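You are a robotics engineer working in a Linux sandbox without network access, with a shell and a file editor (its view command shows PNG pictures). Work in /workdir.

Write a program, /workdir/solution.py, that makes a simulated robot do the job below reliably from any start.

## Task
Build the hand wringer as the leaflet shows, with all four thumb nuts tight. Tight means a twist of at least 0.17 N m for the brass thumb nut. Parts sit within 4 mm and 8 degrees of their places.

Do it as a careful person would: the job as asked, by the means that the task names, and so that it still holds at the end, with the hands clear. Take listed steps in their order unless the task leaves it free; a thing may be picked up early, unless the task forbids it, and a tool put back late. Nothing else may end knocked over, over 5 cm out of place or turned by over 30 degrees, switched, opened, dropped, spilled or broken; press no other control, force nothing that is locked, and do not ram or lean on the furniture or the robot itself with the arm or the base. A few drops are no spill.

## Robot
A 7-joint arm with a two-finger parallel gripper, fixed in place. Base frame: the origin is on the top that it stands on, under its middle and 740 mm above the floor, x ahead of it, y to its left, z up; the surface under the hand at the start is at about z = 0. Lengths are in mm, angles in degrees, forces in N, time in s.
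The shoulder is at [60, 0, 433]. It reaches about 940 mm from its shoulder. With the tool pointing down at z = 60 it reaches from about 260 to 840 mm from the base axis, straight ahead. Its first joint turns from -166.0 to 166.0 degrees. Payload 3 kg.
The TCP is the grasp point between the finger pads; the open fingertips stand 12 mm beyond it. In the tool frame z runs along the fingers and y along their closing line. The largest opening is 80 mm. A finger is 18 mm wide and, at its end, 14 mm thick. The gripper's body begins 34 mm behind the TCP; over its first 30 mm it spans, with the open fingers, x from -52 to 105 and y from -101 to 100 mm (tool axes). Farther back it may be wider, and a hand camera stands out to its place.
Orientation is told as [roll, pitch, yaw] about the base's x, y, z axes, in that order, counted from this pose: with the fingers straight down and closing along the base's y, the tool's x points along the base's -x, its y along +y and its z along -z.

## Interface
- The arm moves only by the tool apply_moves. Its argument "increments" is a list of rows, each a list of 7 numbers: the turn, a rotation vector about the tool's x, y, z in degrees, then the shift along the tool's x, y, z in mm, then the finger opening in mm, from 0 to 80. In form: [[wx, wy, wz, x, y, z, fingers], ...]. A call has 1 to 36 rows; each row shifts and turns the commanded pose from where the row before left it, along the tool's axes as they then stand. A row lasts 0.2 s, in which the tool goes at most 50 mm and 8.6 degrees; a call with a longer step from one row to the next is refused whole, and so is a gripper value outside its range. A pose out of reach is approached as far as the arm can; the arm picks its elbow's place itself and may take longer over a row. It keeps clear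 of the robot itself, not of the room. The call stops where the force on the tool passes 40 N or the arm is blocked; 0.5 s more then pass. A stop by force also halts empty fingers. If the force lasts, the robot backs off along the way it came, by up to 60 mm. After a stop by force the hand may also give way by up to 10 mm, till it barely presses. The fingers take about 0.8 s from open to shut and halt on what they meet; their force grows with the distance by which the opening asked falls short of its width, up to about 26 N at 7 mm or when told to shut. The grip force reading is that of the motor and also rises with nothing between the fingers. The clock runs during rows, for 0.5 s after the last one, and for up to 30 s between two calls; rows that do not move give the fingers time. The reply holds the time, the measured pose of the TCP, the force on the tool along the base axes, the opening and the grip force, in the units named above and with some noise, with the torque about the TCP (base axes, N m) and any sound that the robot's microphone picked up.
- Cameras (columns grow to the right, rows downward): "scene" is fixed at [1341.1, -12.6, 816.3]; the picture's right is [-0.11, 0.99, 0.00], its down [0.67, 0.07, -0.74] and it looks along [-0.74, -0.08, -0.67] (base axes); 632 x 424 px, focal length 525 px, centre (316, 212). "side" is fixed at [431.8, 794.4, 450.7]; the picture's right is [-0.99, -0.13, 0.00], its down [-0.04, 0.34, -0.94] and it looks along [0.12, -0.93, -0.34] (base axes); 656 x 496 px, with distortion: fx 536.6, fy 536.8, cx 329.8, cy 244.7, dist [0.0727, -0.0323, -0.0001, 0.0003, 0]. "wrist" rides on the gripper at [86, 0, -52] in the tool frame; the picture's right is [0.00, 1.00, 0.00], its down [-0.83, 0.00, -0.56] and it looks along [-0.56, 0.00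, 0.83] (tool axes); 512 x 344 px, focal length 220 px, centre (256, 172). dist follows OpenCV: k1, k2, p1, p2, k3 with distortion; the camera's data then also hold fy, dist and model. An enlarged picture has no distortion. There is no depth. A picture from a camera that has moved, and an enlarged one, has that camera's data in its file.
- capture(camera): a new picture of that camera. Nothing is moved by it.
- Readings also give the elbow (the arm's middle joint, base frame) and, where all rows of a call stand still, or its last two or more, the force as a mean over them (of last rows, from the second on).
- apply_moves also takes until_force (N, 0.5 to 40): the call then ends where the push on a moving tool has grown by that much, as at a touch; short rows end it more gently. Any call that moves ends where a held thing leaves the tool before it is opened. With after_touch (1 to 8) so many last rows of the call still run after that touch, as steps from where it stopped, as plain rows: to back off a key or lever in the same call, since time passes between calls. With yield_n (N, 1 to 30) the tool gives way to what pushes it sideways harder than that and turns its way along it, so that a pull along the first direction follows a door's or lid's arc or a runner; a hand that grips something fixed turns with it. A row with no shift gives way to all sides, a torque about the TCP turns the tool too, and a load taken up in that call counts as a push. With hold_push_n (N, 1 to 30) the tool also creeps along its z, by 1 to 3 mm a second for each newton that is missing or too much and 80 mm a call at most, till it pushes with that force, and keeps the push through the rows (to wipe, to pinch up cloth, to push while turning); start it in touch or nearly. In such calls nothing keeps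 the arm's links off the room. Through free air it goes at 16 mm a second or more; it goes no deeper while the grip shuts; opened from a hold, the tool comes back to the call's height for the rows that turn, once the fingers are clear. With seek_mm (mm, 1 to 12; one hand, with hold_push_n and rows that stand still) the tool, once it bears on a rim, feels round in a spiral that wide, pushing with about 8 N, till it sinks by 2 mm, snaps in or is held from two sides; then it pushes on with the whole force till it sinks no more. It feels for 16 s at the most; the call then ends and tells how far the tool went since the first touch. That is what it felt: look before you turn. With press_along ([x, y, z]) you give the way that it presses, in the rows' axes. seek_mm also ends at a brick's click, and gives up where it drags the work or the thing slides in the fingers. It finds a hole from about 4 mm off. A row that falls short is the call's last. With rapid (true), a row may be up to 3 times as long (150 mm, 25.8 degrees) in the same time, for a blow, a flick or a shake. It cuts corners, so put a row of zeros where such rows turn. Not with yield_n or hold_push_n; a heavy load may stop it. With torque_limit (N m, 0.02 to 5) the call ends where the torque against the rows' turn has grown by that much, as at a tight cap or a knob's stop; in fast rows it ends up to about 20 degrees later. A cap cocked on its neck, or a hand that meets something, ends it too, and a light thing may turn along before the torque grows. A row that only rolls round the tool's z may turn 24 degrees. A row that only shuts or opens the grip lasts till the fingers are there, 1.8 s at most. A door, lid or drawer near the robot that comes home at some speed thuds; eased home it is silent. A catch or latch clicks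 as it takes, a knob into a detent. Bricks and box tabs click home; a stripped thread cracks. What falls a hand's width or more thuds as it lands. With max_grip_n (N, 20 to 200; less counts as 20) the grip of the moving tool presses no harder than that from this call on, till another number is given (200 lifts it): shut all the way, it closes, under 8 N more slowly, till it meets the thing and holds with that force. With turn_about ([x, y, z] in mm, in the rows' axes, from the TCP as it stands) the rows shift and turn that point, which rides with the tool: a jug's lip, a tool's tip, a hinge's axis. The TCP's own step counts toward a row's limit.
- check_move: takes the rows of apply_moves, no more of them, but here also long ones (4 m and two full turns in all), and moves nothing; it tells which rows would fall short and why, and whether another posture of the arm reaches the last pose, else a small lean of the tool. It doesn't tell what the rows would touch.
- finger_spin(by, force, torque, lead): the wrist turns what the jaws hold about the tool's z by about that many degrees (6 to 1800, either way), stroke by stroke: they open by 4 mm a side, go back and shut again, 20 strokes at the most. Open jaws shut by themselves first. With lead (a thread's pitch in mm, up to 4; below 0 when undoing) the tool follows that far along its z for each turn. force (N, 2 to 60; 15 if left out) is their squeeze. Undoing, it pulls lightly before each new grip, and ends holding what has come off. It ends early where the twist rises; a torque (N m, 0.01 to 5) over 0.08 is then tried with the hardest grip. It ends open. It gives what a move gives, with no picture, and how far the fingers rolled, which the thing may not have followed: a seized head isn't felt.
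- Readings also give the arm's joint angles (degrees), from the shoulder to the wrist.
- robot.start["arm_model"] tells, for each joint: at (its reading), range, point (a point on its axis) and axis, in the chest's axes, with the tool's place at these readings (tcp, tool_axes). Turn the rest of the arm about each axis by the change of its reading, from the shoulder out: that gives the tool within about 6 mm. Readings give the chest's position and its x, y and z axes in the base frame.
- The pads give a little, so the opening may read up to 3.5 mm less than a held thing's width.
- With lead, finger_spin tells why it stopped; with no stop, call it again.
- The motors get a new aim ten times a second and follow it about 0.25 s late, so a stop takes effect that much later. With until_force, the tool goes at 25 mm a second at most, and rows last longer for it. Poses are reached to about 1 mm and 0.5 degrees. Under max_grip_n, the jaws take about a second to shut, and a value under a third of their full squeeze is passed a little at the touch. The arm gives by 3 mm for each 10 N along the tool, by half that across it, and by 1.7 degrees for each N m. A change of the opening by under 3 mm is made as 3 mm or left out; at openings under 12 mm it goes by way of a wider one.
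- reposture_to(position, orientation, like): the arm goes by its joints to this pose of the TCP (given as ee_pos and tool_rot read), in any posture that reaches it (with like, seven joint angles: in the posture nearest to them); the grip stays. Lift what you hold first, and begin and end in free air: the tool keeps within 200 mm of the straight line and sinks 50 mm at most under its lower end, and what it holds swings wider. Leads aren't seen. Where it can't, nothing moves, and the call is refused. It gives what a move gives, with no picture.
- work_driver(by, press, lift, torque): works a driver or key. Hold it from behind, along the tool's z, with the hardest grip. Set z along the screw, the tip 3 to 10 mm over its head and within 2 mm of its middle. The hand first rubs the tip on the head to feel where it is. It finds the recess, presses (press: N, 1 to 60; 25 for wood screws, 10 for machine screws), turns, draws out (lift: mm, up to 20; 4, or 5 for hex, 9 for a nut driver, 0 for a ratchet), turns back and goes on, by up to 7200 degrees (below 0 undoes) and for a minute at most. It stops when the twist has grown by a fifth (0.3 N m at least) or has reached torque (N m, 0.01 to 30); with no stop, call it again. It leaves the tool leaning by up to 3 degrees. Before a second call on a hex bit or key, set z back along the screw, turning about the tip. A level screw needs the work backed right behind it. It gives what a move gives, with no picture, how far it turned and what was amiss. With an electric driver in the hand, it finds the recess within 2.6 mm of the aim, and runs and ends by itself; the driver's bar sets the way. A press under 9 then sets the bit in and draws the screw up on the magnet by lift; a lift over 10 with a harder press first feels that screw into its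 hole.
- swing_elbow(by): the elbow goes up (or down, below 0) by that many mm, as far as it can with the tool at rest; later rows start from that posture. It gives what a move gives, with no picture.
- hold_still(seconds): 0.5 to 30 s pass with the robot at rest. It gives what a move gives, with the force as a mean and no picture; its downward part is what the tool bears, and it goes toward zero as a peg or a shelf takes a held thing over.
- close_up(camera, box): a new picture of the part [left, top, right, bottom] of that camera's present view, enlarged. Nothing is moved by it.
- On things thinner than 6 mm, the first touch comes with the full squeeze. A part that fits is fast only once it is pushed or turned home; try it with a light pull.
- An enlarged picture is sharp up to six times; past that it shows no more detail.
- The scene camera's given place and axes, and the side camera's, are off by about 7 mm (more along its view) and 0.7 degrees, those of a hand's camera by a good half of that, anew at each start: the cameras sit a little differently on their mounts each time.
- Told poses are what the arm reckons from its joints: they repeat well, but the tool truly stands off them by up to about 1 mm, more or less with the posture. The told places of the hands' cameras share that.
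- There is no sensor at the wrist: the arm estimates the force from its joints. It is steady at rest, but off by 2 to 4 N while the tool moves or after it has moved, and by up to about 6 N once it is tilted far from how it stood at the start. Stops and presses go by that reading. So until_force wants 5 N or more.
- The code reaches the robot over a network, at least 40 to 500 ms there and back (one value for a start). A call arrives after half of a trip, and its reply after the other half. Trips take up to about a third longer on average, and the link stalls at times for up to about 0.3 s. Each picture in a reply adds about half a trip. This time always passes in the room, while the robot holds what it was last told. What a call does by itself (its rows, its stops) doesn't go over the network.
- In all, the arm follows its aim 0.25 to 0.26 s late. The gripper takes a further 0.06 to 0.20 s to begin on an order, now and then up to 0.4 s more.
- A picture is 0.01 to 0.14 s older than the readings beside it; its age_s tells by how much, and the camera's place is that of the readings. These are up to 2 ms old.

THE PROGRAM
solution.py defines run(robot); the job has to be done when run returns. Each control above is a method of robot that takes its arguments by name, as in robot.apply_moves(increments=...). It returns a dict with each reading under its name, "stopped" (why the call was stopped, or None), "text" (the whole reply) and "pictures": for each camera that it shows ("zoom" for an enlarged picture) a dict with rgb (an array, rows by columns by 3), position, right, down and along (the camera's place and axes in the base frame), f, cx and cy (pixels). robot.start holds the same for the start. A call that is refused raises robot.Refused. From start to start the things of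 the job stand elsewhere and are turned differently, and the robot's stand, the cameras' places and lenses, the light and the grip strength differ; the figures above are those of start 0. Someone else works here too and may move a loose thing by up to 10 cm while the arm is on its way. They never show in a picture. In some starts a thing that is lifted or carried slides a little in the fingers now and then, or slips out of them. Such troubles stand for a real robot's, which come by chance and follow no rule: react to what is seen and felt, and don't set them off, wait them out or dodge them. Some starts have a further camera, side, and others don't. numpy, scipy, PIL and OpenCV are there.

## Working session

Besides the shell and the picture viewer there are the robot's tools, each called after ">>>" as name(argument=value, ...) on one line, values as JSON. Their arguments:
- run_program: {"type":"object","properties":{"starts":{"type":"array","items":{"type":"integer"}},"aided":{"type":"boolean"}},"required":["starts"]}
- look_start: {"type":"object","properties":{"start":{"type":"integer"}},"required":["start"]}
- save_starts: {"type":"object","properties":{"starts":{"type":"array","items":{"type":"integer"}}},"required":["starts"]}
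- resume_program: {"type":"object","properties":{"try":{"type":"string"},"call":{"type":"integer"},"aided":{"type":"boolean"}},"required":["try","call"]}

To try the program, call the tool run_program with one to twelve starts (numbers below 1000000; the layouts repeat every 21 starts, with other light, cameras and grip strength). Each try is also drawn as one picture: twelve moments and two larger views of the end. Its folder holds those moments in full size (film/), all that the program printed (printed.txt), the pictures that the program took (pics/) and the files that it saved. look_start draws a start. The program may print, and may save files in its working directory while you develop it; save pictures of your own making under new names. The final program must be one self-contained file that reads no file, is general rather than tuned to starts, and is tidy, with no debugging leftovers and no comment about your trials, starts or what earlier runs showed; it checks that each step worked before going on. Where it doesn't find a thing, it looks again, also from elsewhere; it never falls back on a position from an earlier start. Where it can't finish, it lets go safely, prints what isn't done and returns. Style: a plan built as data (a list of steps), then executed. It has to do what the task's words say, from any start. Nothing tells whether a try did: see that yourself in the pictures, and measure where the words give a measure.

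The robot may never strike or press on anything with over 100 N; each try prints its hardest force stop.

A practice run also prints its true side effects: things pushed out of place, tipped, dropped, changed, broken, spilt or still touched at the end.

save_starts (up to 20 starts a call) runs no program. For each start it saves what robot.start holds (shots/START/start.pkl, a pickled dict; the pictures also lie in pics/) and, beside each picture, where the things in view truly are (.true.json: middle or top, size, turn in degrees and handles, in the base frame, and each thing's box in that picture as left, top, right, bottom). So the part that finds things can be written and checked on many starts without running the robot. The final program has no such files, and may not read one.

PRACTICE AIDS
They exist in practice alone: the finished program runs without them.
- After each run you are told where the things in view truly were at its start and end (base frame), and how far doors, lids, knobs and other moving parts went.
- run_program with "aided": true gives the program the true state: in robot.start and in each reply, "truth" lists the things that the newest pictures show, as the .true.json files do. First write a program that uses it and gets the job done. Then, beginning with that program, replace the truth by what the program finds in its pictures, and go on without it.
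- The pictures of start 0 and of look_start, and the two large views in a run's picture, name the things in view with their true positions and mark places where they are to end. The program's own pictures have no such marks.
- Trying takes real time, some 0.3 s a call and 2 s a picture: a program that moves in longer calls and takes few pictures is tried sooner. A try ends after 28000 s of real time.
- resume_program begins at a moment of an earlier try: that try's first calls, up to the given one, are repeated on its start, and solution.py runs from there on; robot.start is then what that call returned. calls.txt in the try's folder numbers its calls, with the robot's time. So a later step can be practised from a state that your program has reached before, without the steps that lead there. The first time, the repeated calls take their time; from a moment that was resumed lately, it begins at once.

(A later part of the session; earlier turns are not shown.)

```bash
cd /workdir && cat src/50_eyes.py src/60_plan.py
```

```text
# ---------------------------------------------------------------- finding things

FOUND = 0.4  # the score from which a fit counts
SURE = 0.55  # the same, for a thing that may be anywhere
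LYING = (3, 3, 0.7, 0.2, 0.2, 5)  # how far a thing that lies flat may be off its guessed place, in mm and degrees
SEATED = (2, 2, 3, 2, 2, 3)
HELD = (0.7, 0.4, 0.4, 0.5, 0.7, 0.7)
SLID = (3, 0.4, 3, 0.7, 5, 0.7)


def blobs(mask):
    """The pixels of each patch of a mask, the largest first."""
    count, labels = cv2.connectedComponents(cv2.morphologyEx(mask.astype(np.uint8), cv2.MORPH_OPEN, np.ones((3, 3))))
    return sorted((np.argwhere(labels == k)[:, ::-1] for k in range(1, count)), key=len, reverse=True)


def best_fit(shape, view, guesses, shifts, step, sigma, pivot=np.eye(4)):
    """The score and the place of a shape that lies at one of the guesses, moved by one of the shifts.

    sigma tells how it may then still move, about pivot in its own frame.
    """
    into, back = inverse(view.camera), inverse(pivot)
    best = (0.0, guesses[0])
    for guess in search(shape, view, guesses, shifts, step):
        x, share = adjust(shape, [view], lambda x, _: into @ guess @ pivot @ twist(x) @ back, sigma, 2.5 * step)
        place = guess @ pivot @ twist(x) @ back
        core = carry(place, shape.core)
        core = core[view.shows(core)]
        colour = view.sample(view.fill, view.project(core)[None]).mean() if len(core) else 0.5
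        best = max(best, (share * min(1.0, 0.4 + colour), place), key=lambda fit: fit[0])
    return best


def fit_lying(kind, view, place, spread, turn, sigma=LYING):
    """Fits a thing that lies flat, up to spread mm and turn degrees off the place."""
    step = max(1.0, kind.size / 70, spread / 20)
    turns = grid([min(turn, kind.period / 2)], np.degrees(3 * step / kind.size))[:, 0]
    guesses = [place @ flat(0, 0, 0, angle) for angle in turns]
    return best_fit(kind.shape, view, guesses, grid((spread, spread, 0), step), step, sigma)


def overview(picture):
    """The places of the frame and of the leaflet in a picture of the whole bench; None for one that is not found.

    Seen from before the leaflet, the frame's x points to the right.
    """
    view = View(picture)
    view.table = np.median(view.hues, (0, 1))
    view.cover([(STAND.shape, np.eye(4)), (shoulder_shape(), np.eye(4))])
    view.fill = view.likeness(GREEN)
    for blob in blobs(view.fill > 0.5)[:2]:
        guess = flat(*view.on_level(blob.mean(0), 30)[:2])
        score, frame = fit_lying(FRAME, view, guess, 50, 90, (8, 8, 5, 0.3, 0.3, 4))
        if score > FOUND:
            break
    else:
        return None, None
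    light, window = np.ascontiguousarray(view.hues[..., 2]), np.ones((int(view.f / 45) | 1,) * 2, np.uint8)
    around = grid((200, 100, 0), 25)
    table = np.median(view.sample(light, view.project(carry(frame, around[np.abs(around[:, 0]) > 140]))[None]))
    paper = cv2.morphologyEx(light, cv2.MORPH_CLOSE, window)
    view.fill = cv2.blur(((paper > table + 0.2) & (paper - cv2.erode(light, window) > 0.25)).astype(np.float32), window.shape)
    guesses = [frame @ flat(0, 0, 0, side) @ flat(0, 200, 0, yaw) for side in (0, 180) for yaw in range(-40, 41, 4)]
    score, leaflet = best_fit(LEAFLET.shape, view, guesses, grid((300, 300, 0), 12), 12, (10, 10, 5, 0.5, 0.5, 4))
    if (inverse(frame) @ leaflet)[1, 3] < 0:
        frame = frame @ flat(0, 0, 0, 180)
    if score < SURE or FRAME.shape.gap(LEAFLET.shape, inverse(frame) @ leaflet, 20) < 10:
        return levelled(frame, 0), None
    return levelled(frame, 0), levelled(frame, 0) @ levelled(inverse(frame) @ leaflet, 0)


class Eyes:
    """The camera on the hand: lens is its told pose in the tool's frame, mount the correction to it."""

    def __init__(self, robot, arm, scene):
        self.robot, self.arm, self.scene = robot, arm, scene
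        self.wide = View(robot.start["pictures"]["wrist"])
        self.lens, self.mount = inverse(arm.tool) @ self.wide.told, np.eye(4)
        self.table = None

    def picture(self, points=None):
        """A new picture, enlarged to the points if there are any."""
        self.arm.settle()
        if points is None:
            return View(self.robot.capture(camera="wrist")["pictures"]["wrist"], self.mount)
        size = self.wide.size
        pixels = np.clip(self.wide.pixels(carry(inverse(self.arm.tool @ self.lens @ self.mount), points)), 0, size)
        half = np.clip((np.ptp(pixels, axis=0) / size).max(), 0.17, 1) * size / 2
        middle = np.clip((pixels.min(0) + pixels.max(0)) / 2, half, size - half)
        reply = self.robot.close_up(camera="wrist", box=np.r_[middle - half, middle + half].tolist())
        return View(reply["pictures"]["zoom"], self.mount)

    def bodies(self, *skip):
        """All that can hide something from the camera."""
        fingers = (hand_shape(round(self.arm.width), False), self.arm.tool)
        return [fingers] + [(thing.kind.shape, thing.place) for thing in self.scene.things if thing not in skip]

    def expect(self, thing, view):
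        """Prepares a view for fitting the thing."""
        if view.table is None:
            view.gauge(self.table, [(thing.kind.shape, thing.place), *self.bodies()[1:]])
        view.fill = view.likeness(thing.kind.colour)
        view.cover(self.bodies(thing))
        return view

    def close_view(self, thing, margin):
        """A new picture of a thing and a margin round it, prepared for fitting the thing."""
        corners = thing.kind.shape.corners
        return self.expect(thing, self.picture(carry(thing.place, corners + margin * np.sign(corners - corners.mean(0)))))

    def viewpoints(self, points, distance, skip, load):
        """Postures that show the points from this distance, the best first; with a load, the camera may look past it."""
        camera, target, found = self.lens @ self.mount, (points.min(0) + points.max(0)) / 2, []
        bearing = np.degrees(np.arctan2(*(target - self.arm.points[0])[1::-1]))
        for pitch, turn, aside in itertools.product((20, 0, 35, -15), range(0, 360, 30), (0, 0.6, -0.6) if load else (0,)):
            axes = spin((bearing + turn) * Z) @ DOWN @ spin(pitch * Y)
            eye = target - distance * axes @ camera[:3, :3] @ unit(Z + aside * X)
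            tool = pose(eye - axes @ camera[:3, 3], axes)
            joints = self.arm.posture(tool) if tool[2, 3] > 125 else None
            if joints is None or not self.arm.at_ease(joints) or self.scene.clearance(joints, self.arm.width, load) < 22:
                continue
            bodies = [(hand_shape(round(self.arm.width), False), tool)] + self.bodies(*skip, load and load.thing)[1:]
            if load:
                bodies.append((load.thing.kind.shape, tool @ load.in_hand))
            seen = in_sight(points, eye, bodies) & self.wide.inside(self.wide.pixels(carry(inverse(tool @ camera), points)), 10)
            found.append((abs(pitch - 20) / 200 + np.abs(joints - self.arm.joints).sum() / 2000 - seen.mean(), joints))
        return [joints for _, joints in sorted(found, key=lambda pair: pair[0])]

    def learn_table(self, view):
        """Takes the table's hues from around the frame."""
        around = grid((200, 130, 0), 10)
        pixels = view.project(carry(self.scene.frame.place, around[(np.abs(around) > (150, 95, 0)).any(1)]))
        self.table = np.median(view.sample(view.hues, pixels[view.inside(pixels)][None])[0], 0)

    def calibrate(self, views):
        """Finds the camera's mount and the frame's place from several views of the frame; tells how well they fit."""
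        def to_camera(x, k):
            return inverse(views[k].camera @ twist(x[:6])) @ frame @ twist(x[6:])

        def misses(x):
            return np.concatenate([x / sigma] + [0.3 * (views[k].pixels(carry(to_camera(x, k), points)) - pixels).ravel()
                                                 for k, points, pixels in sightings])

        frame, sigma, sightings = self.scene.frame.place, np.array([5, 5, 5, 0.6, 0.6, 0.6, 10, 10, 0.1, 0.02, 0.02, 3]), []
        for k, view in enumerate(views):
            view.gauge(self.table, [])
            view.fill = view.likeness(GREEN)
            score, place = best_fit(FRAME.shape, view, [frame], grid((18, 18, 12), 2), 2, (5, 5, 5, 1, 1, 1.5))
            points, pixels, _ = view.outline(FRAME.shape, inverse(view.camera) @ place)
            if score > FOUND:
                sightings.append((k, points[::20], pixels[::20]))
        rough = least_squares(misses, np.zeros(12), loss="soft_l1").x
        x, share = adjust(FRAME.shape, views, lambda x, k: to_camera(rough + x, k), sigma, 1.5)
        self.mount = self.mount @ twist((rough + x)[:6])
        self.scene.move_frame(levelled(frame @ twist((rough + x)[6:]), 0))
        return share

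    def locate(self, thing, spread, turn, view=None):
        """Looks for a thing that lies flat near its place; returns the score and the place."""
        view = self.expect(thing, view) if view else self.close_view(thing, spread + 2)
        score, place = fit_lying(thing.kind, view, thing.place, spread, turn)
        return score, levelled(place, place[2, 3])

    def identify(self, kinds, overall, blob):
        """The best score for one of these kinds at a blob of a picture, and the thing if it lies there in full view."""
        patches = [overall.on_level(blob, kind.rest + 8) for kind in kinds]
        middles = [(points.min(0) + points.max(0)) / 2 for points in patches]
        span, size = np.ptp(patches[0], axis=0).max() / 2, max(kind.size for kind in kinds)
        view = self.picture(middles[0] + grid((1, 1, 0), 1) * (span + 0.25 * size + 6))
        fits = [(*self.locate(Thing(kind, flat(x, y, kind.rest)), max(8, 0.2 * kind.size, span - 0.4 * kind.size), 180, view), kind)
                for kind, (x, y, _) in zip(kinds, middles)]
        score, place, kind = max(fits, key=lambda fit: fit[0])
        place = levelled(place, kind.rest)
        clear = self.scene.gap(kind.shape, place, self.scene.all_of(RACK), table=False) > -2
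        whole = view.shows(carry(place, kind.shape.skin)).mean() > 0.8
        return score * clear, Thing(kind, place) if score > SURE and clear and whole else None

    def spot(self, missing):
        """Adds the missing things that are in view to the scene; returns the view and the points that stay in doubt."""
        view, doubts = self.picture(), [np.zeros((0, 3))]
        view.gauge(self.table, self.bodies()[1:])
        for colour in (BLUE, WOOD, PALE, GREEN, RED, BRASS, BLACK):
            mask = view.likeness(colour) > 0.5
            while kinds := [kind for kind in missing() if kind.colour is colour]:
                view.cover(self.bodies())
                for shape, place in self.bodies()[1:]:
                    mask &= ~view.silhouette(shape, place, 1)
                blob = next(iter(blobs(mask)), None)
                if blob is None:
                    break
                mask[blob[:, 1], blob[:, 0]] = False
                points, size = view.on_level(blob, kinds[0].rest + 8), kinds[0].size
                width, length = sorted(cv2.minAreaRect(points[:, :2].astype(np.float32))[1])
                ragged = size > 100 and len(blob) < 0.45 * np.prod(cv2.minAreaRect(blob.astype(np.float32))[1])
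                if ragged or not (7 < width < 100 and 0.25 * size < length < 1.3 * size + 50) or view.shows(points).mean() < 0.6:
                    continue
                whole = view.inside(blob, 3).all() and np.linalg.norm(points - view.camera[:3, 3], axis=1).min() < 560
                score, thing = self.identify(kinds, view, blob) if whole else (FOUND, None)
                if thing:
                    self.scene.add(thing)
                elif score > 0.3:
                    doubts.append(points)
        return view, np.vstack(doubts)

    def in_hand(self, load, spread):
        """Fits the held part, which may have slid and swung between the jaws; returns the score and its pose in them.

        A picture hardly tells how far off the part is: unless it has clearly slid, it keeps its distance.
        """
        view = self.close_view(load.thing, spread + 2)
        shape, size, tool = load.thing.kind.shape, load.thing.kind.size, view.told @ inverse(self.lens)
        step, pivot, into = max(0.8, size / 160), inverse(load.in_hand), inverse(view.camera) @ tool
        swings = grid([2.5 * spread * min(1, 60 / size)], np.degrees(3 * step / size))[:, 0]
        guesses = [tool @ twist((0, 0, 0, 0, angle, 0)) @ load.in_hand for angle in swings]
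        stayed = best_fit(shape, view, [tool @ load.in_hand], np.zeros((1, 3)), step, HELD, pivot)
        slid = best_fit(shape, view, guesses, grid((spread, 0, spread), step) @ tool[:3, :3].T, step, SLID, pivot)
        score, motion = stayed[0], inverse(tool) @ stayed[1] @ pivot
        if slid[0] > stayed[0] + 0.04:
            score, motion = slid[0], inverse(tool) @ slid[1] @ pivot
            start = np.r_[motion[:3, 3], spin_of(motion)]
            motion = twist(adjust(shape, [view], lambda x, _: into @ twist(x) @ load.in_hand, SLID, 0, start)[0])
        middle = carry(load.in_hand, shape.corners.mean(0))
        shift, ray = carry(motion, middle) - middle, unit(carry(motion, middle) - inverse(into)[:3, 3])
        if np.linalg.norm(np.cross(shift, ray)) < 1.3 and abs(shift @ ray) < 5.5:
            motion = shifted(motion, -0.9 * (shift @ ray) * ray)
        return score, motion @ load.in_hand

    def frame_near(self, x, span, spread):
        """Fits the frame by its piece round x, as it shows from here; returns the score and its place."""
        frame, skin = self.scene.frame, FRAME.shape.skin
        view = self.expect(frame, self.picture(carry(frame.place, skin[np.abs(skin[:, 0] - x) < span] * (1.05, 1.05, 1))))
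        return best_fit(FRAME.shape, view, [levelled(frame.place, 0)], grid((spread, spread, 0), 1), 1, (2, 2, 1, 0.1, 0.1, 0.3))

    def seated(self, thing, rise):
        """Fits a part that is up to rise over its seat; returns the score and how it stands off the seat.

        Up to 2 mm along the line of sight are put down to the picture.
        """
        shape, view = thing.kind.shape, self.close_view(thing, 8 + rise)
        score, place = best_fit(shape, view, [shifted(thing.place, rise / 2 * Z)], grid((2, 2, 3 + rise / 2), 1), 1, SEATED)
        ray = unit((place - view.camera)[:3, 3])
        return score, inverse(thing.place) @ shifted(place, np.clip((thing.place - place)[:3, 3] @ ray, -2, 2) * ray)


# ---------------------------------------------------------------- the plan, and how to take and to put a part

class Step(NamedTuple):
    """A part and its seat on the frame.

    It first meets the frame at the height entry and is let go at the height release, or up to slack higher,
    leaning outward by lean. A part that would hide the frame is first held aside by so much. A nut is then turned
    down its thread, which is so many mm long.
    """
    kind: Kind
    seat: tuple
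    entry: float
    release: float
    slack: float = 2.5
    lean: float = 0.0
    aside: float = 0.0
    thread: float = 0.0

    def __str__(self):
        return f"{self.kind.name} at {self.seat[:2]}"


PLAN = [
    Step(TRAY, (0, 0, 10), 14, 10, aside=-75),
    *(Step(LOWER_BLOCK, (a * 112, 0, 20), 125, 90, 20) for a in SIDES),
    Step(CRANK_ROLLER, (0, 0, 46), 139, 46),
    Step(TOP_ROLLER, (0, 0, 82), 139, 82),
    *(Step(UPPER_BLOCK, (a * 112, 0, 94), 125, 95.5) for a in SIDES),
    *(Step(BUFFER, (a * 112, 0, 108), 125, 108) for a in SIDES),
    *(Step(YOKE, (a * 112, 0, 125.2), 150, 125.2) for a in SIDES),
    *(Step(NUT, (a * 112, b * 25, 141.2), 150, 141.5, thread=6) for b in SIDES for a in SIDES),
    *(Step(BOARD, (0, b * 54, 48), 58, 53, 2, -b * 13, -b * 85) for b in SIDES[::-1]),
]
LIFT = 30.0
RACK_PLAY = 38.0  # how far from its place the rack may be left


class Take(NamedTuple):
    """How a thing is taken: the grip, the opening of the jaws and the posture above it."""
    cost: float
    thing: Thing
    grip: Grip
    opening: float
    joints: np.ndarray


class Put(NamedTuple):
    """How a part is built in: its turn on the frame and the posture above the frame."""
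    cost: float
    turn: float
    joints: np.ndarray


def standoff(kind):
    """The shift of the tool from a grip back to where the camera sees the whole part."""
    return pose((0, 0, -120 if kind.size > 100 else -65))


def clear_height(kind):
    """The height at which a part passes over the studs."""
    return STUD_TOP + 15 - kind.shape.corners[0, 2]


@contextlib.contextmanager
def supposing(things, motion):
    """Moves things in thought, for the time of a with block."""
    places = [thing.place for thing in things]
    for thing in things:
        thing.place = motion @ thing.place
    try:
        yield
    finally:
        for thing, place in zip(things, places):
            thing.place = place


class Planner:
    """Chooses grips and postures that the arm reaches without touching anything."""

    def __init__(self, arm, scene):
        self.arm, self.scene = arm, scene
        self.failed = []

    def beside(self, more=(), without=()):
        """A planner for the scene with some things added and some left out."""
        return Planner(self.arm, Scene(self.arm, [t for t in self.scene.things if t not in without] + list(more)))

    def over_seat(self, step, turn, height):
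        """The place of a part on its way into its seat."""
        x, y, _ = step.seat
        return self.scene.frame.place @ twist((x, y, height, step.lean, 0, 0)) @ flat(0, 0, 0, turn)

    def follow(self, tools, opening, skip):
        """The cost of going through these poses and the posture at the last one, or None."""
        if any(self.scene.gap(hand_shape(round(opening)), tool, skip) < 1.2 for tool in tools[1:]):
            return None
        cost, joints = 0.0, None
        for tool in tools:
            joints = self.arm.posture(tool) if joints is None else self.arm.solve(tool, joints)
            if joints is None or self.scene.elbow_room(joints) < 8:
                return None
            play = np.minimum(joints - self.arm.low, self.arm.high - joints)
            if play[6] < 4:
                return None
            cost += np.maximum(0, 12 - play).sum()
        return cost, joints

    def take(self, thing, grip):
        tool = thing.place @ grip.tool
        for play in (12, 8, 5):
            opening = min(80.0, grip.width + play)
            hand = hand_shape(round(opening))
            gap = self.scene.gap(hand, tool, [thing], table=False)
            if gap > 2 and carry(tool, hand.hull)[:, 2].min() > 1.5:
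                above = tool @ standoff(thing.kind)
                way = self.follow([tool, shifted(tool, LIFT * Z), between(tool, above, 0.5), above], opening, [thing])
                cost = grip.cost + 3 * max(0, 8 - gap) + 2 * (12 - play) + 40 * self.failed.count((thing, grip))
                return way and Take(cost + way[0], thing, grip, opening, way[1])
        return None

    def any_take(self, thing):
        best = None
        for grip in sorted(thing.kind.grips, key=lambda grip: grip.cost):
            take = self.take(thing, grip) if best is None or grip.cost < best.cost else None
            if take and (best is None or take.cost < best.cost):
                best = take
        return best

    def puts(self, step, grip, skip):
        """The ways to build in a part that is held with this grip; the top roller may go in at any roll."""
        in_hand, opening = inverse(grip.upright if step.kind is TOP_ROLLER else grip.tool), grip.width + 5
        for turn in np.arange(0, 360, step.kind.period or 15):
            tools = [self.over_seat(step, turn, height) @ inverse(in_hand)
                     for height in (step.release, step.entry + 5, clear_height(step.kind))]
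            gap = self.scene.gap(hand_shape(round(opening)), tools[0], skip)
            way = gap > 0.7 and self.follow(tools, opening, skip)
            if way:
                yield Put(way[0] + 3 * max(0, 5 - gap), turn, way[1])

    def ways(self, step):
        """The best way to take a loose part that also lets the arm build it in, or None."""
        things, best, known = self.scene.loose(step.kind), None, {}
        for grip, thing in sorted(itertools.product(step.kind.grips, things), key=lambda pair: pair[0].cost):
            if best and grip.cost >= best.cost:
                break
            take = self.take(thing, grip)
            if take is None:
                continue
            like = grip if step.kind.period else next(g for g in step.kind.grips if g.pitch == grip.pitch)
            if like not in known:
                known[like] = list(self.puts(step, like, [thing]))
            for put in known[like]:
                turning = abs(take.joints[6] - self.arm.joints[6]) + abs(take.joints[6] - put.joints[6])
                cost = take.cost + put.cost + 0.03 * turning
                if best is None or cost < best.cost:
                    best = take._replace(cost=cost)
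        return best

    def haul(self, step, drawn):
        """How to draw the rack on so that the arm gets at the step's roller: a take (None if it stays) and a distance.

        The rack has been drawn toward the robot by drawn so far. Returns None if no distance will do.
        """
        riders = self.scene.riders()
        top, options = riders[1], []
        for distances in (np.arange(0, 125 - drawn, 5), np.arange(-5, -RACK_PLAY - drawn - 1, -5)):
            for distance in distances:
                with supposing(riders, pose(distance * riders[0].place[:3, 1])):
                    if distance and min(self.scene.gap(t.kind.shape, t.place, riders, table=False) for t in riders) < 5:
                        break
                    far = abs(drawn + distance) > RACK_PLAY - (4 if distance else 0)
                    toll = (30 if distance else 0) + abs(distance) / 2 + (30 if far else 0)
                    if (far and step.kind is TOP_ROLLER) or any(cost < toll for cost, _ in options):
                        continue
                    take = self.ways(step)
                    if take:
                        options.append((take.cost + toll, distance))
        for share, (_, distance) in itertools.product((1, 0.5), sorted(options)):
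            if not distance:
                return None, 0
            for grip in sorted(HAULS, key=lambda grip: grip.cost):
                takes = []
                for part in (0, 1, 0.33, 0.67):
                    with supposing(riders, pose(part * share * distance * riders[0].place[:3, 1])):
                        takes.append(self.take(top, grip) if all(takes) else None)
                if all(takes):
                    return takes[0]._replace(opening=min(take.opening for take in takes)), share * distance
        return None

    def in_the_way(self, step, drawn):
        """A thing that has to be laid elsewhere before the step can be done, or None."""
        scene = self.scene
        others = [t for t in scene.things if t.kind.grips and t.seat is None and t.kind not in ROLLERS]
        if step.kind in ROLLERS:
            haul, riders = self.beside(without=others).haul(step, drawn), self.scene.riders()
            with supposing(riders, pose((haul[1] if haul else 0) * riders[0].place[:3, 1])):
                return next((t for t in others if Scene(self.arm, riders).gap(t.kind.shape, t.place, table=False) < 6), None)
        parts = scene.loose(step.kind)
        for part in parts:
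            if self.any_take(part):
                return part
        for part in parts:
            for other in sorted(others, key=lambda t: scene.gap(part.kind.shape, part.place, set(scene.things) - {t}, False)):
                if other is not part and self.beside(without=[other]).any_take(part) and self.any_take(other):
                    return other
        return None

    def with_rollers(self):
        """A planner for the scene with the rollers in the frame as well."""
        return self.beside([Thing(s.kind, self.over_seat(s, 0, s.seat[2])) for s in PLAN if s.kind in ROLLERS])

    def hemmed_in(self):
        """A part that can be taken now, but not once the rollers are in, or None."""
        later = self.with_rollers().beside(without=self.scene.riders()[1:])
        parts = [t for t in self.scene.things if t.kind.grips and t.seat is None and t.kind not in ROLLERS]
        return next((part for part in parts if not later.any_take(part) and self.any_take(part)), None)

    def spot(self, take, bench):
        """A free place within the bench's outline to lay the thing, where it is easy to take again, or None."""
        thing, frame, later = take.thing, self.scene.frame.place, self
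        if self.scene.loose(CRANK_ROLLER) and thing.kind not in (TRAY, LOWER_BLOCK):
            riders = self.scene.riders()
            later = self.with_rollers().beside(Thing(t.kind, shifted(t.place, distance * riders[0].place[:3, 1]))
                                               for t in riders for distance in (35, 70))
        points = carry(frame, grid((450, 300, 0), 15)) * (1, 1, 0)
        points = points[np.abs(np.linalg.norm(points - self.arm.points[0] * (1, 1, 0), axis=1) - 480) < 220]
        points = points[np.argsort(np.linalg.norm(points - thing.place[:3, 3], axis=1))][3:]
        yaws = (0, 180, 90, 270, 45, 135, 225, 315)
        places = [(flat(x, y, 0, yaw_of(frame) + yaw), None) for x, y, _ in points for yaw in yaws]
        if thing.kind is TRAY:
            places[:0] = [(board.place @ flat(0, 0, 10, yaw), board) for yaw in yaws for board in self.scene.loose(BOARD)]
        for room, (place, under) in itertools.product((24, 14), places):
            corners = carry(place, thing.kind.shape.corners)[:, :2]
            if not under and ((corners @ bench[:, :2].T + bench[:, 2]).max() > 0
                              or later.scene.gap(thing.kind.shape, place, [thing], table=False) < room):
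                continue
            if under and later.scene.gap(thing.kind.shape, place, [thing, *self.scene.loose(BOARD)], table=False) < 10:
                continue
            with supposing([thing], place @ inverse(thing.place)):
                down = self.take(thing, take.grip)
                again = filter(None, (later.take(thing, grip) for grip in thing.kind.grips if grip.cost == 0))
                if down and down.cost < take.grip.cost + 55 - room and any(other.cost < 48 - room for other in again):
                    return place
        return None
```

```bash
cd /workdir && cat src/70_job.py
```

```text
# ---------------------------------------------------------------- doing the job

TRIES = 6
TIGHT = 0.185  # N m: the twist that a nut has to stand
LEAD, STROKE = 1.0, 290.0


class Job:
    """load is what the jaws hold, bench the outline of the used part of the table, drawn how far the rack has come."""

    def __init__(self, robot):
        self.robot, self.arm = robot, Arm(robot)
        self.scene = Scene(self.arm, [Thing(STAND, np.eye(4))])
        self.eyes, self.planner = Eyes(robot, self.arm, self.scene), Planner(self.arm, self.scene)
        self.load, self.bench, self.drawn = None, None, 0.0
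        self.built, self.trouble = {}, None

    # ------------------------------------------------------------ moving

    def check(self, stopped):
        """Raises a setback if the last move was stopped, or if the load has left the jaws."""
        if self.load and self.arm.width < self.load.grip.width - 6:
            thing, self.load = self.load.thing, None
            self.forget([thing], self.arm.tool)
            raise Setback(f"the {thing.kind.name} has slipped out of the jaws")
        if self.load:
            self.load.thing.place = self.arm.tool @ self.load.in_hand
        if stopped:
            raise Setback(f"the arm was stopped: {stopped}")

    def move(self, tool, mm=15.0):
        self.check(self.arm.slide(tool, mm))

    def feel(self, tool, mm=5.0, force=10.0):
        """Moves slowly toward a pose till it touches something; tells how far it is left from the pose."""
        left = apart(self.arm.tool, tool)[0]
        while True:
            before, stopped = left, self.arm.slide(tool, mm, until_force=force)
            self.check(None)
            left = apart(self.arm.tool, tool)[0]
            if not stopped or left < 1.5 or left > before - 1.5:
                return left

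    def travel(self, joints):
        arm = self.arm
        route = self.scene.route(joints, arm.width, self.load)
        if route is None:
            raise Setback("there is no free way for the arm")
        up, down = route
        for posture in up:
            self.move(arm.forward(posture)[0])
        self.check(arm.swing(down[0]))
        for posture in down[1:]:
            self.move(arm.forward(posture)[0], 12)

    def face(self, points, distance, skip=(), unlike=()):
        """Brings the camera to where it sees the points, with the tool turned otherwise than in the poses unlike."""
        for farther in (0, 50, 100, 160):
            postures = [joints for joints in self.eyes.viewpoints(points, distance + farther, skip, self.load)
                        if all(apart(self.arm.forward(joints)[0], tool)[1] > 70 for tool in unlike)]
            for joints in postures[:3]:
                if self.scene.route(joints, self.arm.width, self.load):
                    return self.travel(joints)
        raise Setback("the camera can't be brought there")

    # ------------------------------------------------------------ looking round

    def look_over(self):
        """Finds the frame and the leaflet, moving the arm out of the picture if need be."""
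        arm, picture = self.arm, self.robot.start["pictures"]["scene"]
        for share in (1.0, 0.55, 0.8, None):
            frame, leaflet = overview(picture)
            if leaflet is not None:
                self.scene.things += [Thing(FRAME, frame), Thing(LEAFLET, leaflet)]
                return
            if share:
                self.move(shifted(arm.tool, (315 - arm.tool[2, 3]) * Z))
                target = (arm.tool if frame is None else frame)[:3, 3] * (share, share, 0)
                target *= max(1, 330 / np.linalg.norm(target))
                joints = arm.posture(pose(target + 315 * Z, arm.tool[:3, :3]))
                if joints is not None:
                    self.check(arm.swing(joints))
                picture = self.robot.capture(camera="scene")["pictures"]["scene"]
        raise Setback("the frame and the leaflet are not to be seen")

    def find_frame(self, spread, turn):
        frame = self.scene.frame
        for distance in (380, 440, 330):
            self.face(carry(frame.place, FRAME.shape.corners), distance, [frame])
            view = self.eyes.picture()
            self.eyes.learn_table(view)
            score, place = self.eyes.locate(frame, spread, turn, view)
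            if score > FOUND:
                self.scene.move_frame(levelled(place, 0))
                return view
            spread, turn = 130, 45
        raise Setback("the frame is not to be seen")

    def orient(self):
        """Finds the frame, the leaflet and how the camera sits on the hand."""
        scene, eyes = self.scene, self.eyes
        scene.things[1:] = []
        self.look_over()
        leaflet, before = scene.all_of(LEAFLET)[0], scene.frame.place
        behind = (inverse(before) @ self.arm.tool)[1, 3] - 120
        if behind > 0:
            self.move(shifted(self.arm.tool, -behind * before[:3, 1]))
        views = [self.find_frame(45, 6)]
        leaflet.place = scene.frame.place @ inverse(before) @ leaflet.place
        for side, count in ((1, 4), (-1, 2)):
            cheek, taken = carry(scene.frame.place, grid((0, 25, 0), 25) + (side * 112, 0, 130)), []
            with contextlib.suppress(Setback):
                for _ in range(count):
                    self.face(cheek, 150, [scene.frame], taken)
                    taken.append(self.arm.tool)
                    views.append(eyes.picture())
        if len(views) < 4 or eyes.calibrate(views) < FOUND:
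            raise Setback("the views of the frame don't agree")
        self.face(carry(leaflet.place, grid((230, 20, 0), 20) - 20 * Y), 380)
        score, place = eyes.locate(leaflet, 25, 5, eyes.picture())
        if score > FOUND:
            leaflet.place = levelled(place, 0)

    def missing(self):
        """The kinds of which the plan needs more than are known."""
        wanted = collections.Counter(step.kind for step in PLAN)
        return [kind for kind, count in wanted.items() if len(self.scene.all_of(kind)) < count]

    def forget(self, things, place):
        """Strikes things off the scene, to be looked for from this place outward."""
        self.scene.things = [thing for thing in self.scene.things if thing not in things]
        self.trouble = place[:3, 3] * (1, 1, 0)

    def survey(self, seed):
        """Looks over the bench, from the seed outward, till all parts are known or it has been everywhere."""
        scene, eyes = self.scene, self.eyes
        points = carry(scene.frame.place, grid((690, 300, 0), 30) + (0, -60, 8))
        points = points[(np.linalg.norm((points - self.arm.points[0])[:, :2], axis=1) < 900) & (points[:, 0] > 120)]
        x, y, _ = carry(inverse(scene.all_of(LEAFLET)[0].place), points).T
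        points = points[(np.abs(x) > 220) | (y < -5)]
        points = points[in_sight(points, np.array([600, 0, 5000]), eyes.bodies()[1:])]
        weights, leads = np.exp(-np.linalg.norm(points - seed, axis=1) / 160), np.zeros(len(points), bool)
        near = np.linalg.norm(points[:, None] - points, axis=2) < 110
        for _ in range(16):
            if not self.missing():
                break
            patch = near[np.argmax(near @ (weights * np.where(leads, 100, 1)))]
            weights[patch] *= 0.2
            leads[patch] = False
            try:
                self.face(points[patch], 340)
            except Setback:
                weights[patch] *= 0.01
                continue
            view, doubts = eyes.spot(self.missing)
            doubted = np.linalg.norm(points[:, None] - doubts[::5], axis=2).min(1, initial=99) < 45
            seen = view.inside(view.project(points), 20) & (np.linalg.norm(points - view.camera[:3, 3], axis=1) < 500)
            for shift in grid((12, 12, 0), 12)[::2]:
                seen &= in_sight(points + shift, view.camera[:3, 3], eyes.bodies())
            weights[seen & ~doubted] *= 0.01
            leads |= doubted
        if self.bench is None:
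            corners = [carry(thing.place, thing.kind.shape.corners) for thing in scene.things[1:]]
            self.bench = ConvexHull(np.vstack([[np.zeros(3)], *corners])[:, :2]).equations

    # ------------------------------------------------------------ taking and laying down

    def reach_for(self, take):
        """Brings the open jaws round a thing, after a close look at it."""
        arm, thing = self.arm, take.thing
        if self.scene.clearance(arm.joints, take.opening) > 5:
            arm.jaws(take.opening)
        self.travel(take.joints)
        score, place = self.eyes.locate(thing, 8, 12)
        if score < FOUND:
            self.forget([thing], thing.place)
            raise Setback(f"the {thing.kind.name} is no longer where it lay")
        if not thing.kind.period:
            place = pose(place[:3, 3], thing.place[:3, :3])
        distance, angle = apart(thing.place, place)
        self.scene.move(thing, levelled(place, thing.place[2, 3]))
        if distance > 2.5 or angle > 3:
            take = self.planner.take(thing, take.grip)
            if take is None:
                raise Setback(f"the {thing.kind.name} has to be taken another way")
        tool = thing.place @ take.grip.tool
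        if abs(take.opening - arm.opening) > 1:
            arm.jaws(take.opening)
        self.move(between(tool, tool @ standoff(thing.kind), 0.6), 10)
        if self.feel(tool) > 3:
            self.planner.failed.append((thing, take.grip))
            raise Setback(f"something is in the way of the jaws at the {thing.kind.name}")

    def grasp(self, take):
        arm, thing, grip = self.arm, take.thing, take.grip
        self.reach_for(take)
        arm.jaws(0)
        if abs(arm.width + 1 - grip.width) > 3:
            self.planner.failed.append((thing, grip))
            arm.jaws(take.opening)
            raise Setback(f"the jaws have not closed on the {thing.kind.name}")
        in_hand = inverse(grip.tool)
        in_hand[[0, 2], 3] = (inverse(arm.tool) @ thing.place)[[0, 2], 3]
        self.load = Load(thing, in_hand, grip, thing.place)

    def lift(self):
        if self.feel(shifted(self.arm.tool, LIFT * Z), force=25) > 4:
            raise Setback(f"the {self.load.thing.kind.name} is caught")

    def let_go(self, place):
        self.load.thing.place, width, self.load = place, self.load.grip.width, None
        self.arm.jaws(width + 5)

    def withdraw(self, kind):
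        """Draws the open jaws back from a thing on the table."""
        self.feel(self.arm.tool @ pose((0, 0, -20)), force=15)
        self.move(self.arm.tool @ standoff(kind) @ pose((0, 0, 20)))

    def lay_down(self, place):
        thing, grip = self.load.thing, self.load.grip
        tool = place @ inverse(self.load.in_hand)
        above = self.arm.posture(shifted(tool, LIFT * Z))
        if apart(self.arm.tool, tool)[0] > LIFT + 5 and above is not None:
            self.travel(above)
        self.feel(shifted(tool, -2 * Z), 3, 7)
        self.let_go(place)
        self.withdraw(thing.kind)

    def lay_aside(self, thing):
        take = self.planner.any_take(thing)
        place = take and self.planner.spot(take, self.bench)
        if place is None:
            return False
        self.grasp(take)
        self.lift()
        self.lay_down(place)
        return True

    def haul(self, take, distance):
        """Draws the rack along by its top roller."""
        self.grasp(take)
        start, origin, way = self.arm.tool, self.load.origin, self.scene.riders()[0].place[:3, 1]
        self.feel(shifted(start, distance * way), force=18)
        gone = (self.arm.tool - start)[:3, 3] @ way
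        self.let_go(origin)
        self.scene.move(take.thing, shifted(origin, gone * way))
        self.drawn += gone
        self.withdraw(TOP_ROLLER)

    def make_room(self, step):
        """Moves things till the step's part can be taken, and returns how to take it."""
        planner = self.planner
        for _ in range(6):
            if step.kind is CRANK_ROLLER and (thing := planner.hemmed_in()) and self.lay_aside(thing):
                continue
            if step.kind in ROLLERS and (haul := planner.haul(step, self.drawn)) and haul[1]:
                self.haul(*haul)
                continue
            if take := planner.ways(step):
                return take
            thing = planner.in_the_way(step, self.drawn)
            if not thing or not self.lay_aside(thing):
                break
        raise Setback(f"the arm can't get at the {step.kind.name}")

    # ------------------------------------------------------------ building in

    def sight_frame(self, step, spread):
        """Measures the frame round the step's seat."""
        score, frame = self.eyes.frame_near(step.seat[0], 45 + step.kind.size / 2, spread)
        if score < FOUND:
            self.find_frame(130, 45)
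            raise Setback("the frame is no longer where it stood")
        self.scene.move_frame(frame)

    def sight_load(self, spread):
        """Measures how the held part sits in the jaws."""
        load = self.load
        score, in_hand = self.eyes.in_hand(load, spread)
        if score < FOUND:
            raise Setback(f"the {load.thing.kind.name} doesn't sit in the jaws as it should")
        load.in_hand, load.thing.place = in_hand, self.arm.tool @ in_hand

    def build_in(self, step):
        arm, load = self.arm, self.load
        put = min(self.planner.puts(step, load.grip, [load.thing]), default=None,
                  key=lambda put: put.cost + 0.03 * abs(put.joints[6] - arm.joints[6]))
        if put is None:
            raise Setback(f"the {step.kind.name} can't be built in with this grip")

        def tool_at(height):
            return self.planner.over_seat(step, put.turn, height) @ inverse(load.in_hand)

        self.travel(put.joints)
        if step.aside:
            self.move(shifted(arm.tool, step.aside * self.scene.frame.place[:3, 1]))
        self.sight_load(6)
        self.sight_frame(step, 6)
        self.move(tool_at(clear_height(step.kind) - 3), 10)
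        if self.feel(tool_at(step.entry + 7)) > 3:
            raise Setback(f"the {step.kind.name} has met something over its seat")
        self.sight_load(2)
        if step.kind is not BOARD:
            self.sight_frame(step, 2)
        self.move(tool_at(step.entry + 3), 6)
        left = self.feel(tool_at(max(step.entry - 6, step.release)), 1, 12)
        if left < 1.5:
            self.feel(tool_at(step.release), 4, 12)
        if (arm.tool - tool_at(step.release))[2, 3] > step.slack:
            arm.seek()
            self.feel(shifted(arm.tool, min(0, (tool_at(step.release) - arm.tool)[2, 3]) * Z), 4, 12)
        if (arm.tool - tool_at(step.release))[2, 3] > step.slack:
            raise Setback(f"the {step.kind.name} doesn't go into its seat")
        self.built[step], load.thing.seat = load.thing, flat(*step.seat, put.turn)
        self.let_go(self.scene.frame.place @ load.thing.seat)
        self.rise()

    def inspect(self, step, rise=8):
        """How the step's part stands off its seat, in mm and degrees, as seen from up to three sides; None if not seen."""
        thing, tools, offs = self.built[step], [], []
        for _ in range(3):
            self.face(carry(thing.place, thing.kind.shape.skin[::7]), 60 + max(90, thing.kind.size), [thing], tools)
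            tools.append(self.arm.tool)
            self.sight_frame(step, 3)
            score, off = self.eyes.seated(thing, rise)
            if score > FOUND:
                offs.append(apart(np.eye(4), off))
                if offs[-1][0] < 2.5 and offs[-1][1] < 6:
                    break
        return min(offs, default=None)

    def fit(self, step):
        """Builds in the step's part, and makes sure that it sits in its place."""
        if step not in self.built:
            if not self.load:
                if step.kind in self.missing():
                    self.survey(self.scene.frame.place[:3, 3] if self.trouble is None else self.trouble)
                self.grasp(self.make_room(step))
                self.lift()
                if step.kind is TOP_ROLLER:
                    self.load.in_hand = self.load.in_hand @ self.load.grip.tool @ inverse(self.load.grip.upright)
            self.build_in(step)
        off = self.inspect(step)
        if off is None:
            self.forget([self.built.pop(step)], self.arm.tool)
            raise Setback(f"the {step.kind.name} is not to be seen in its seat")
        if off[0] > 3.5 or off[1] > 7:
            raise Setback(f"the {step.kind.name} stands {off[0]:.0f} mm and {off[1]:.0f} degrees off its seat")

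    def tighten(self, step):
        """Runs a nut down its thread till the pads slip on it, and tries its twist."""
        arm, nut, grip = self.arm, self.built[step], NUT.grips[0]
        put = min(self.planner.puts(step, grip, [nut]), default=None, key=lambda put: put.cost + 0.1 * abs(put.joints[6] + 60))
        if put is None:
            raise Setback("the jaws can't get at the nut")
        opening = grip.width + 10
        arm.jaws(opening)
        self.travel(put.joints)
        self.sight_frame(step, 6)
        if self.feel(self.planner.over_seat(step, put.turn, step.seat[2] - step.thread / 2) @ grip.tool, 3) > 2:
            raise Setback("something is in the way of the jaws at the nut")
        self.check(arm.roll((arm.low[6] + 20 - arm.joints[6], opening)))
        needed, tight = int((360 * step.thread / LEAD + 120) / STROKE), False
        for stroke in range(needed + 4):
            self.check(arm.roll((STROKE, 0), (-STROKE, opening)))
            if stroke >= needed:
                tight = arm.resists(TIGHT)
                self.check(arm.roll((arm.low[6] + 20 - arm.joints[6], opening)))
                if tight:
                    break
        nut.seat[2, 3] = step.seat[2] - step.thread
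        self.scene.move_frame(self.scene.frame.place)
        self.rise()
        off = self.inspect(step)
        if not tight or off is None or off[0] > 2.5:
            raise Setback("the nut is not yet tight")

    # ------------------------------------------------------------ setbacks

    def rise(self):
        """Lifts the hand straight up, gently at first."""
        self.feel(shifted(self.arm.tool, 25 * Z), force=15)
        self.move(shifted(self.arm.tool, max(0, 200 - self.arm.tool[2, 3]) * Z))

    def recover(self):
        """Brings the hand clear after a setback; a part that has failed twice is laid back, to be taken anew."""
        self.feel(shifted(self.arm.tool, 25 * Z), force=15)
        if self.load:
            self.load.setbacks += 1
            if self.load.setbacks > 1:
                thing, origin = self.load.thing, self.load.origin
                self.planner.failed.append((thing, self.load.grip))
                self.lay_down(origin)

    def persist(self, action, *arguments):
        """Does something, beginning anew after each setback; tells whether it got done."""
        for attempt in range(TRIES):
            try:
                if attempt:
                    self.recover()
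                action(*arguments)
                return True
            except Setback as setback:
                print(f"Setback: {setback}.")
        return False

    def finish(self):
        """Lays down what the jaws still hold, and takes the hand clear."""
        if self.load:
            self.lay_down(self.load.origin)
        self.move(shifted(self.arm.tool, max(0, 280 - self.arm.tool[2, 3]) * Z))


def run(robot):
    job, todo = Job(robot), list(PLAN)
    if job.persist(job.orient):
        while todo and job.persist(job.fit, todo[0]) and (not todo[0].thread or job.persist(job.tighten, todo[0])):
            todo.pop(0)
    job.persist(job.finish)
    print("Not done: " + "; ".join(map(str, todo)) if todo else "The wringer is built.")
```

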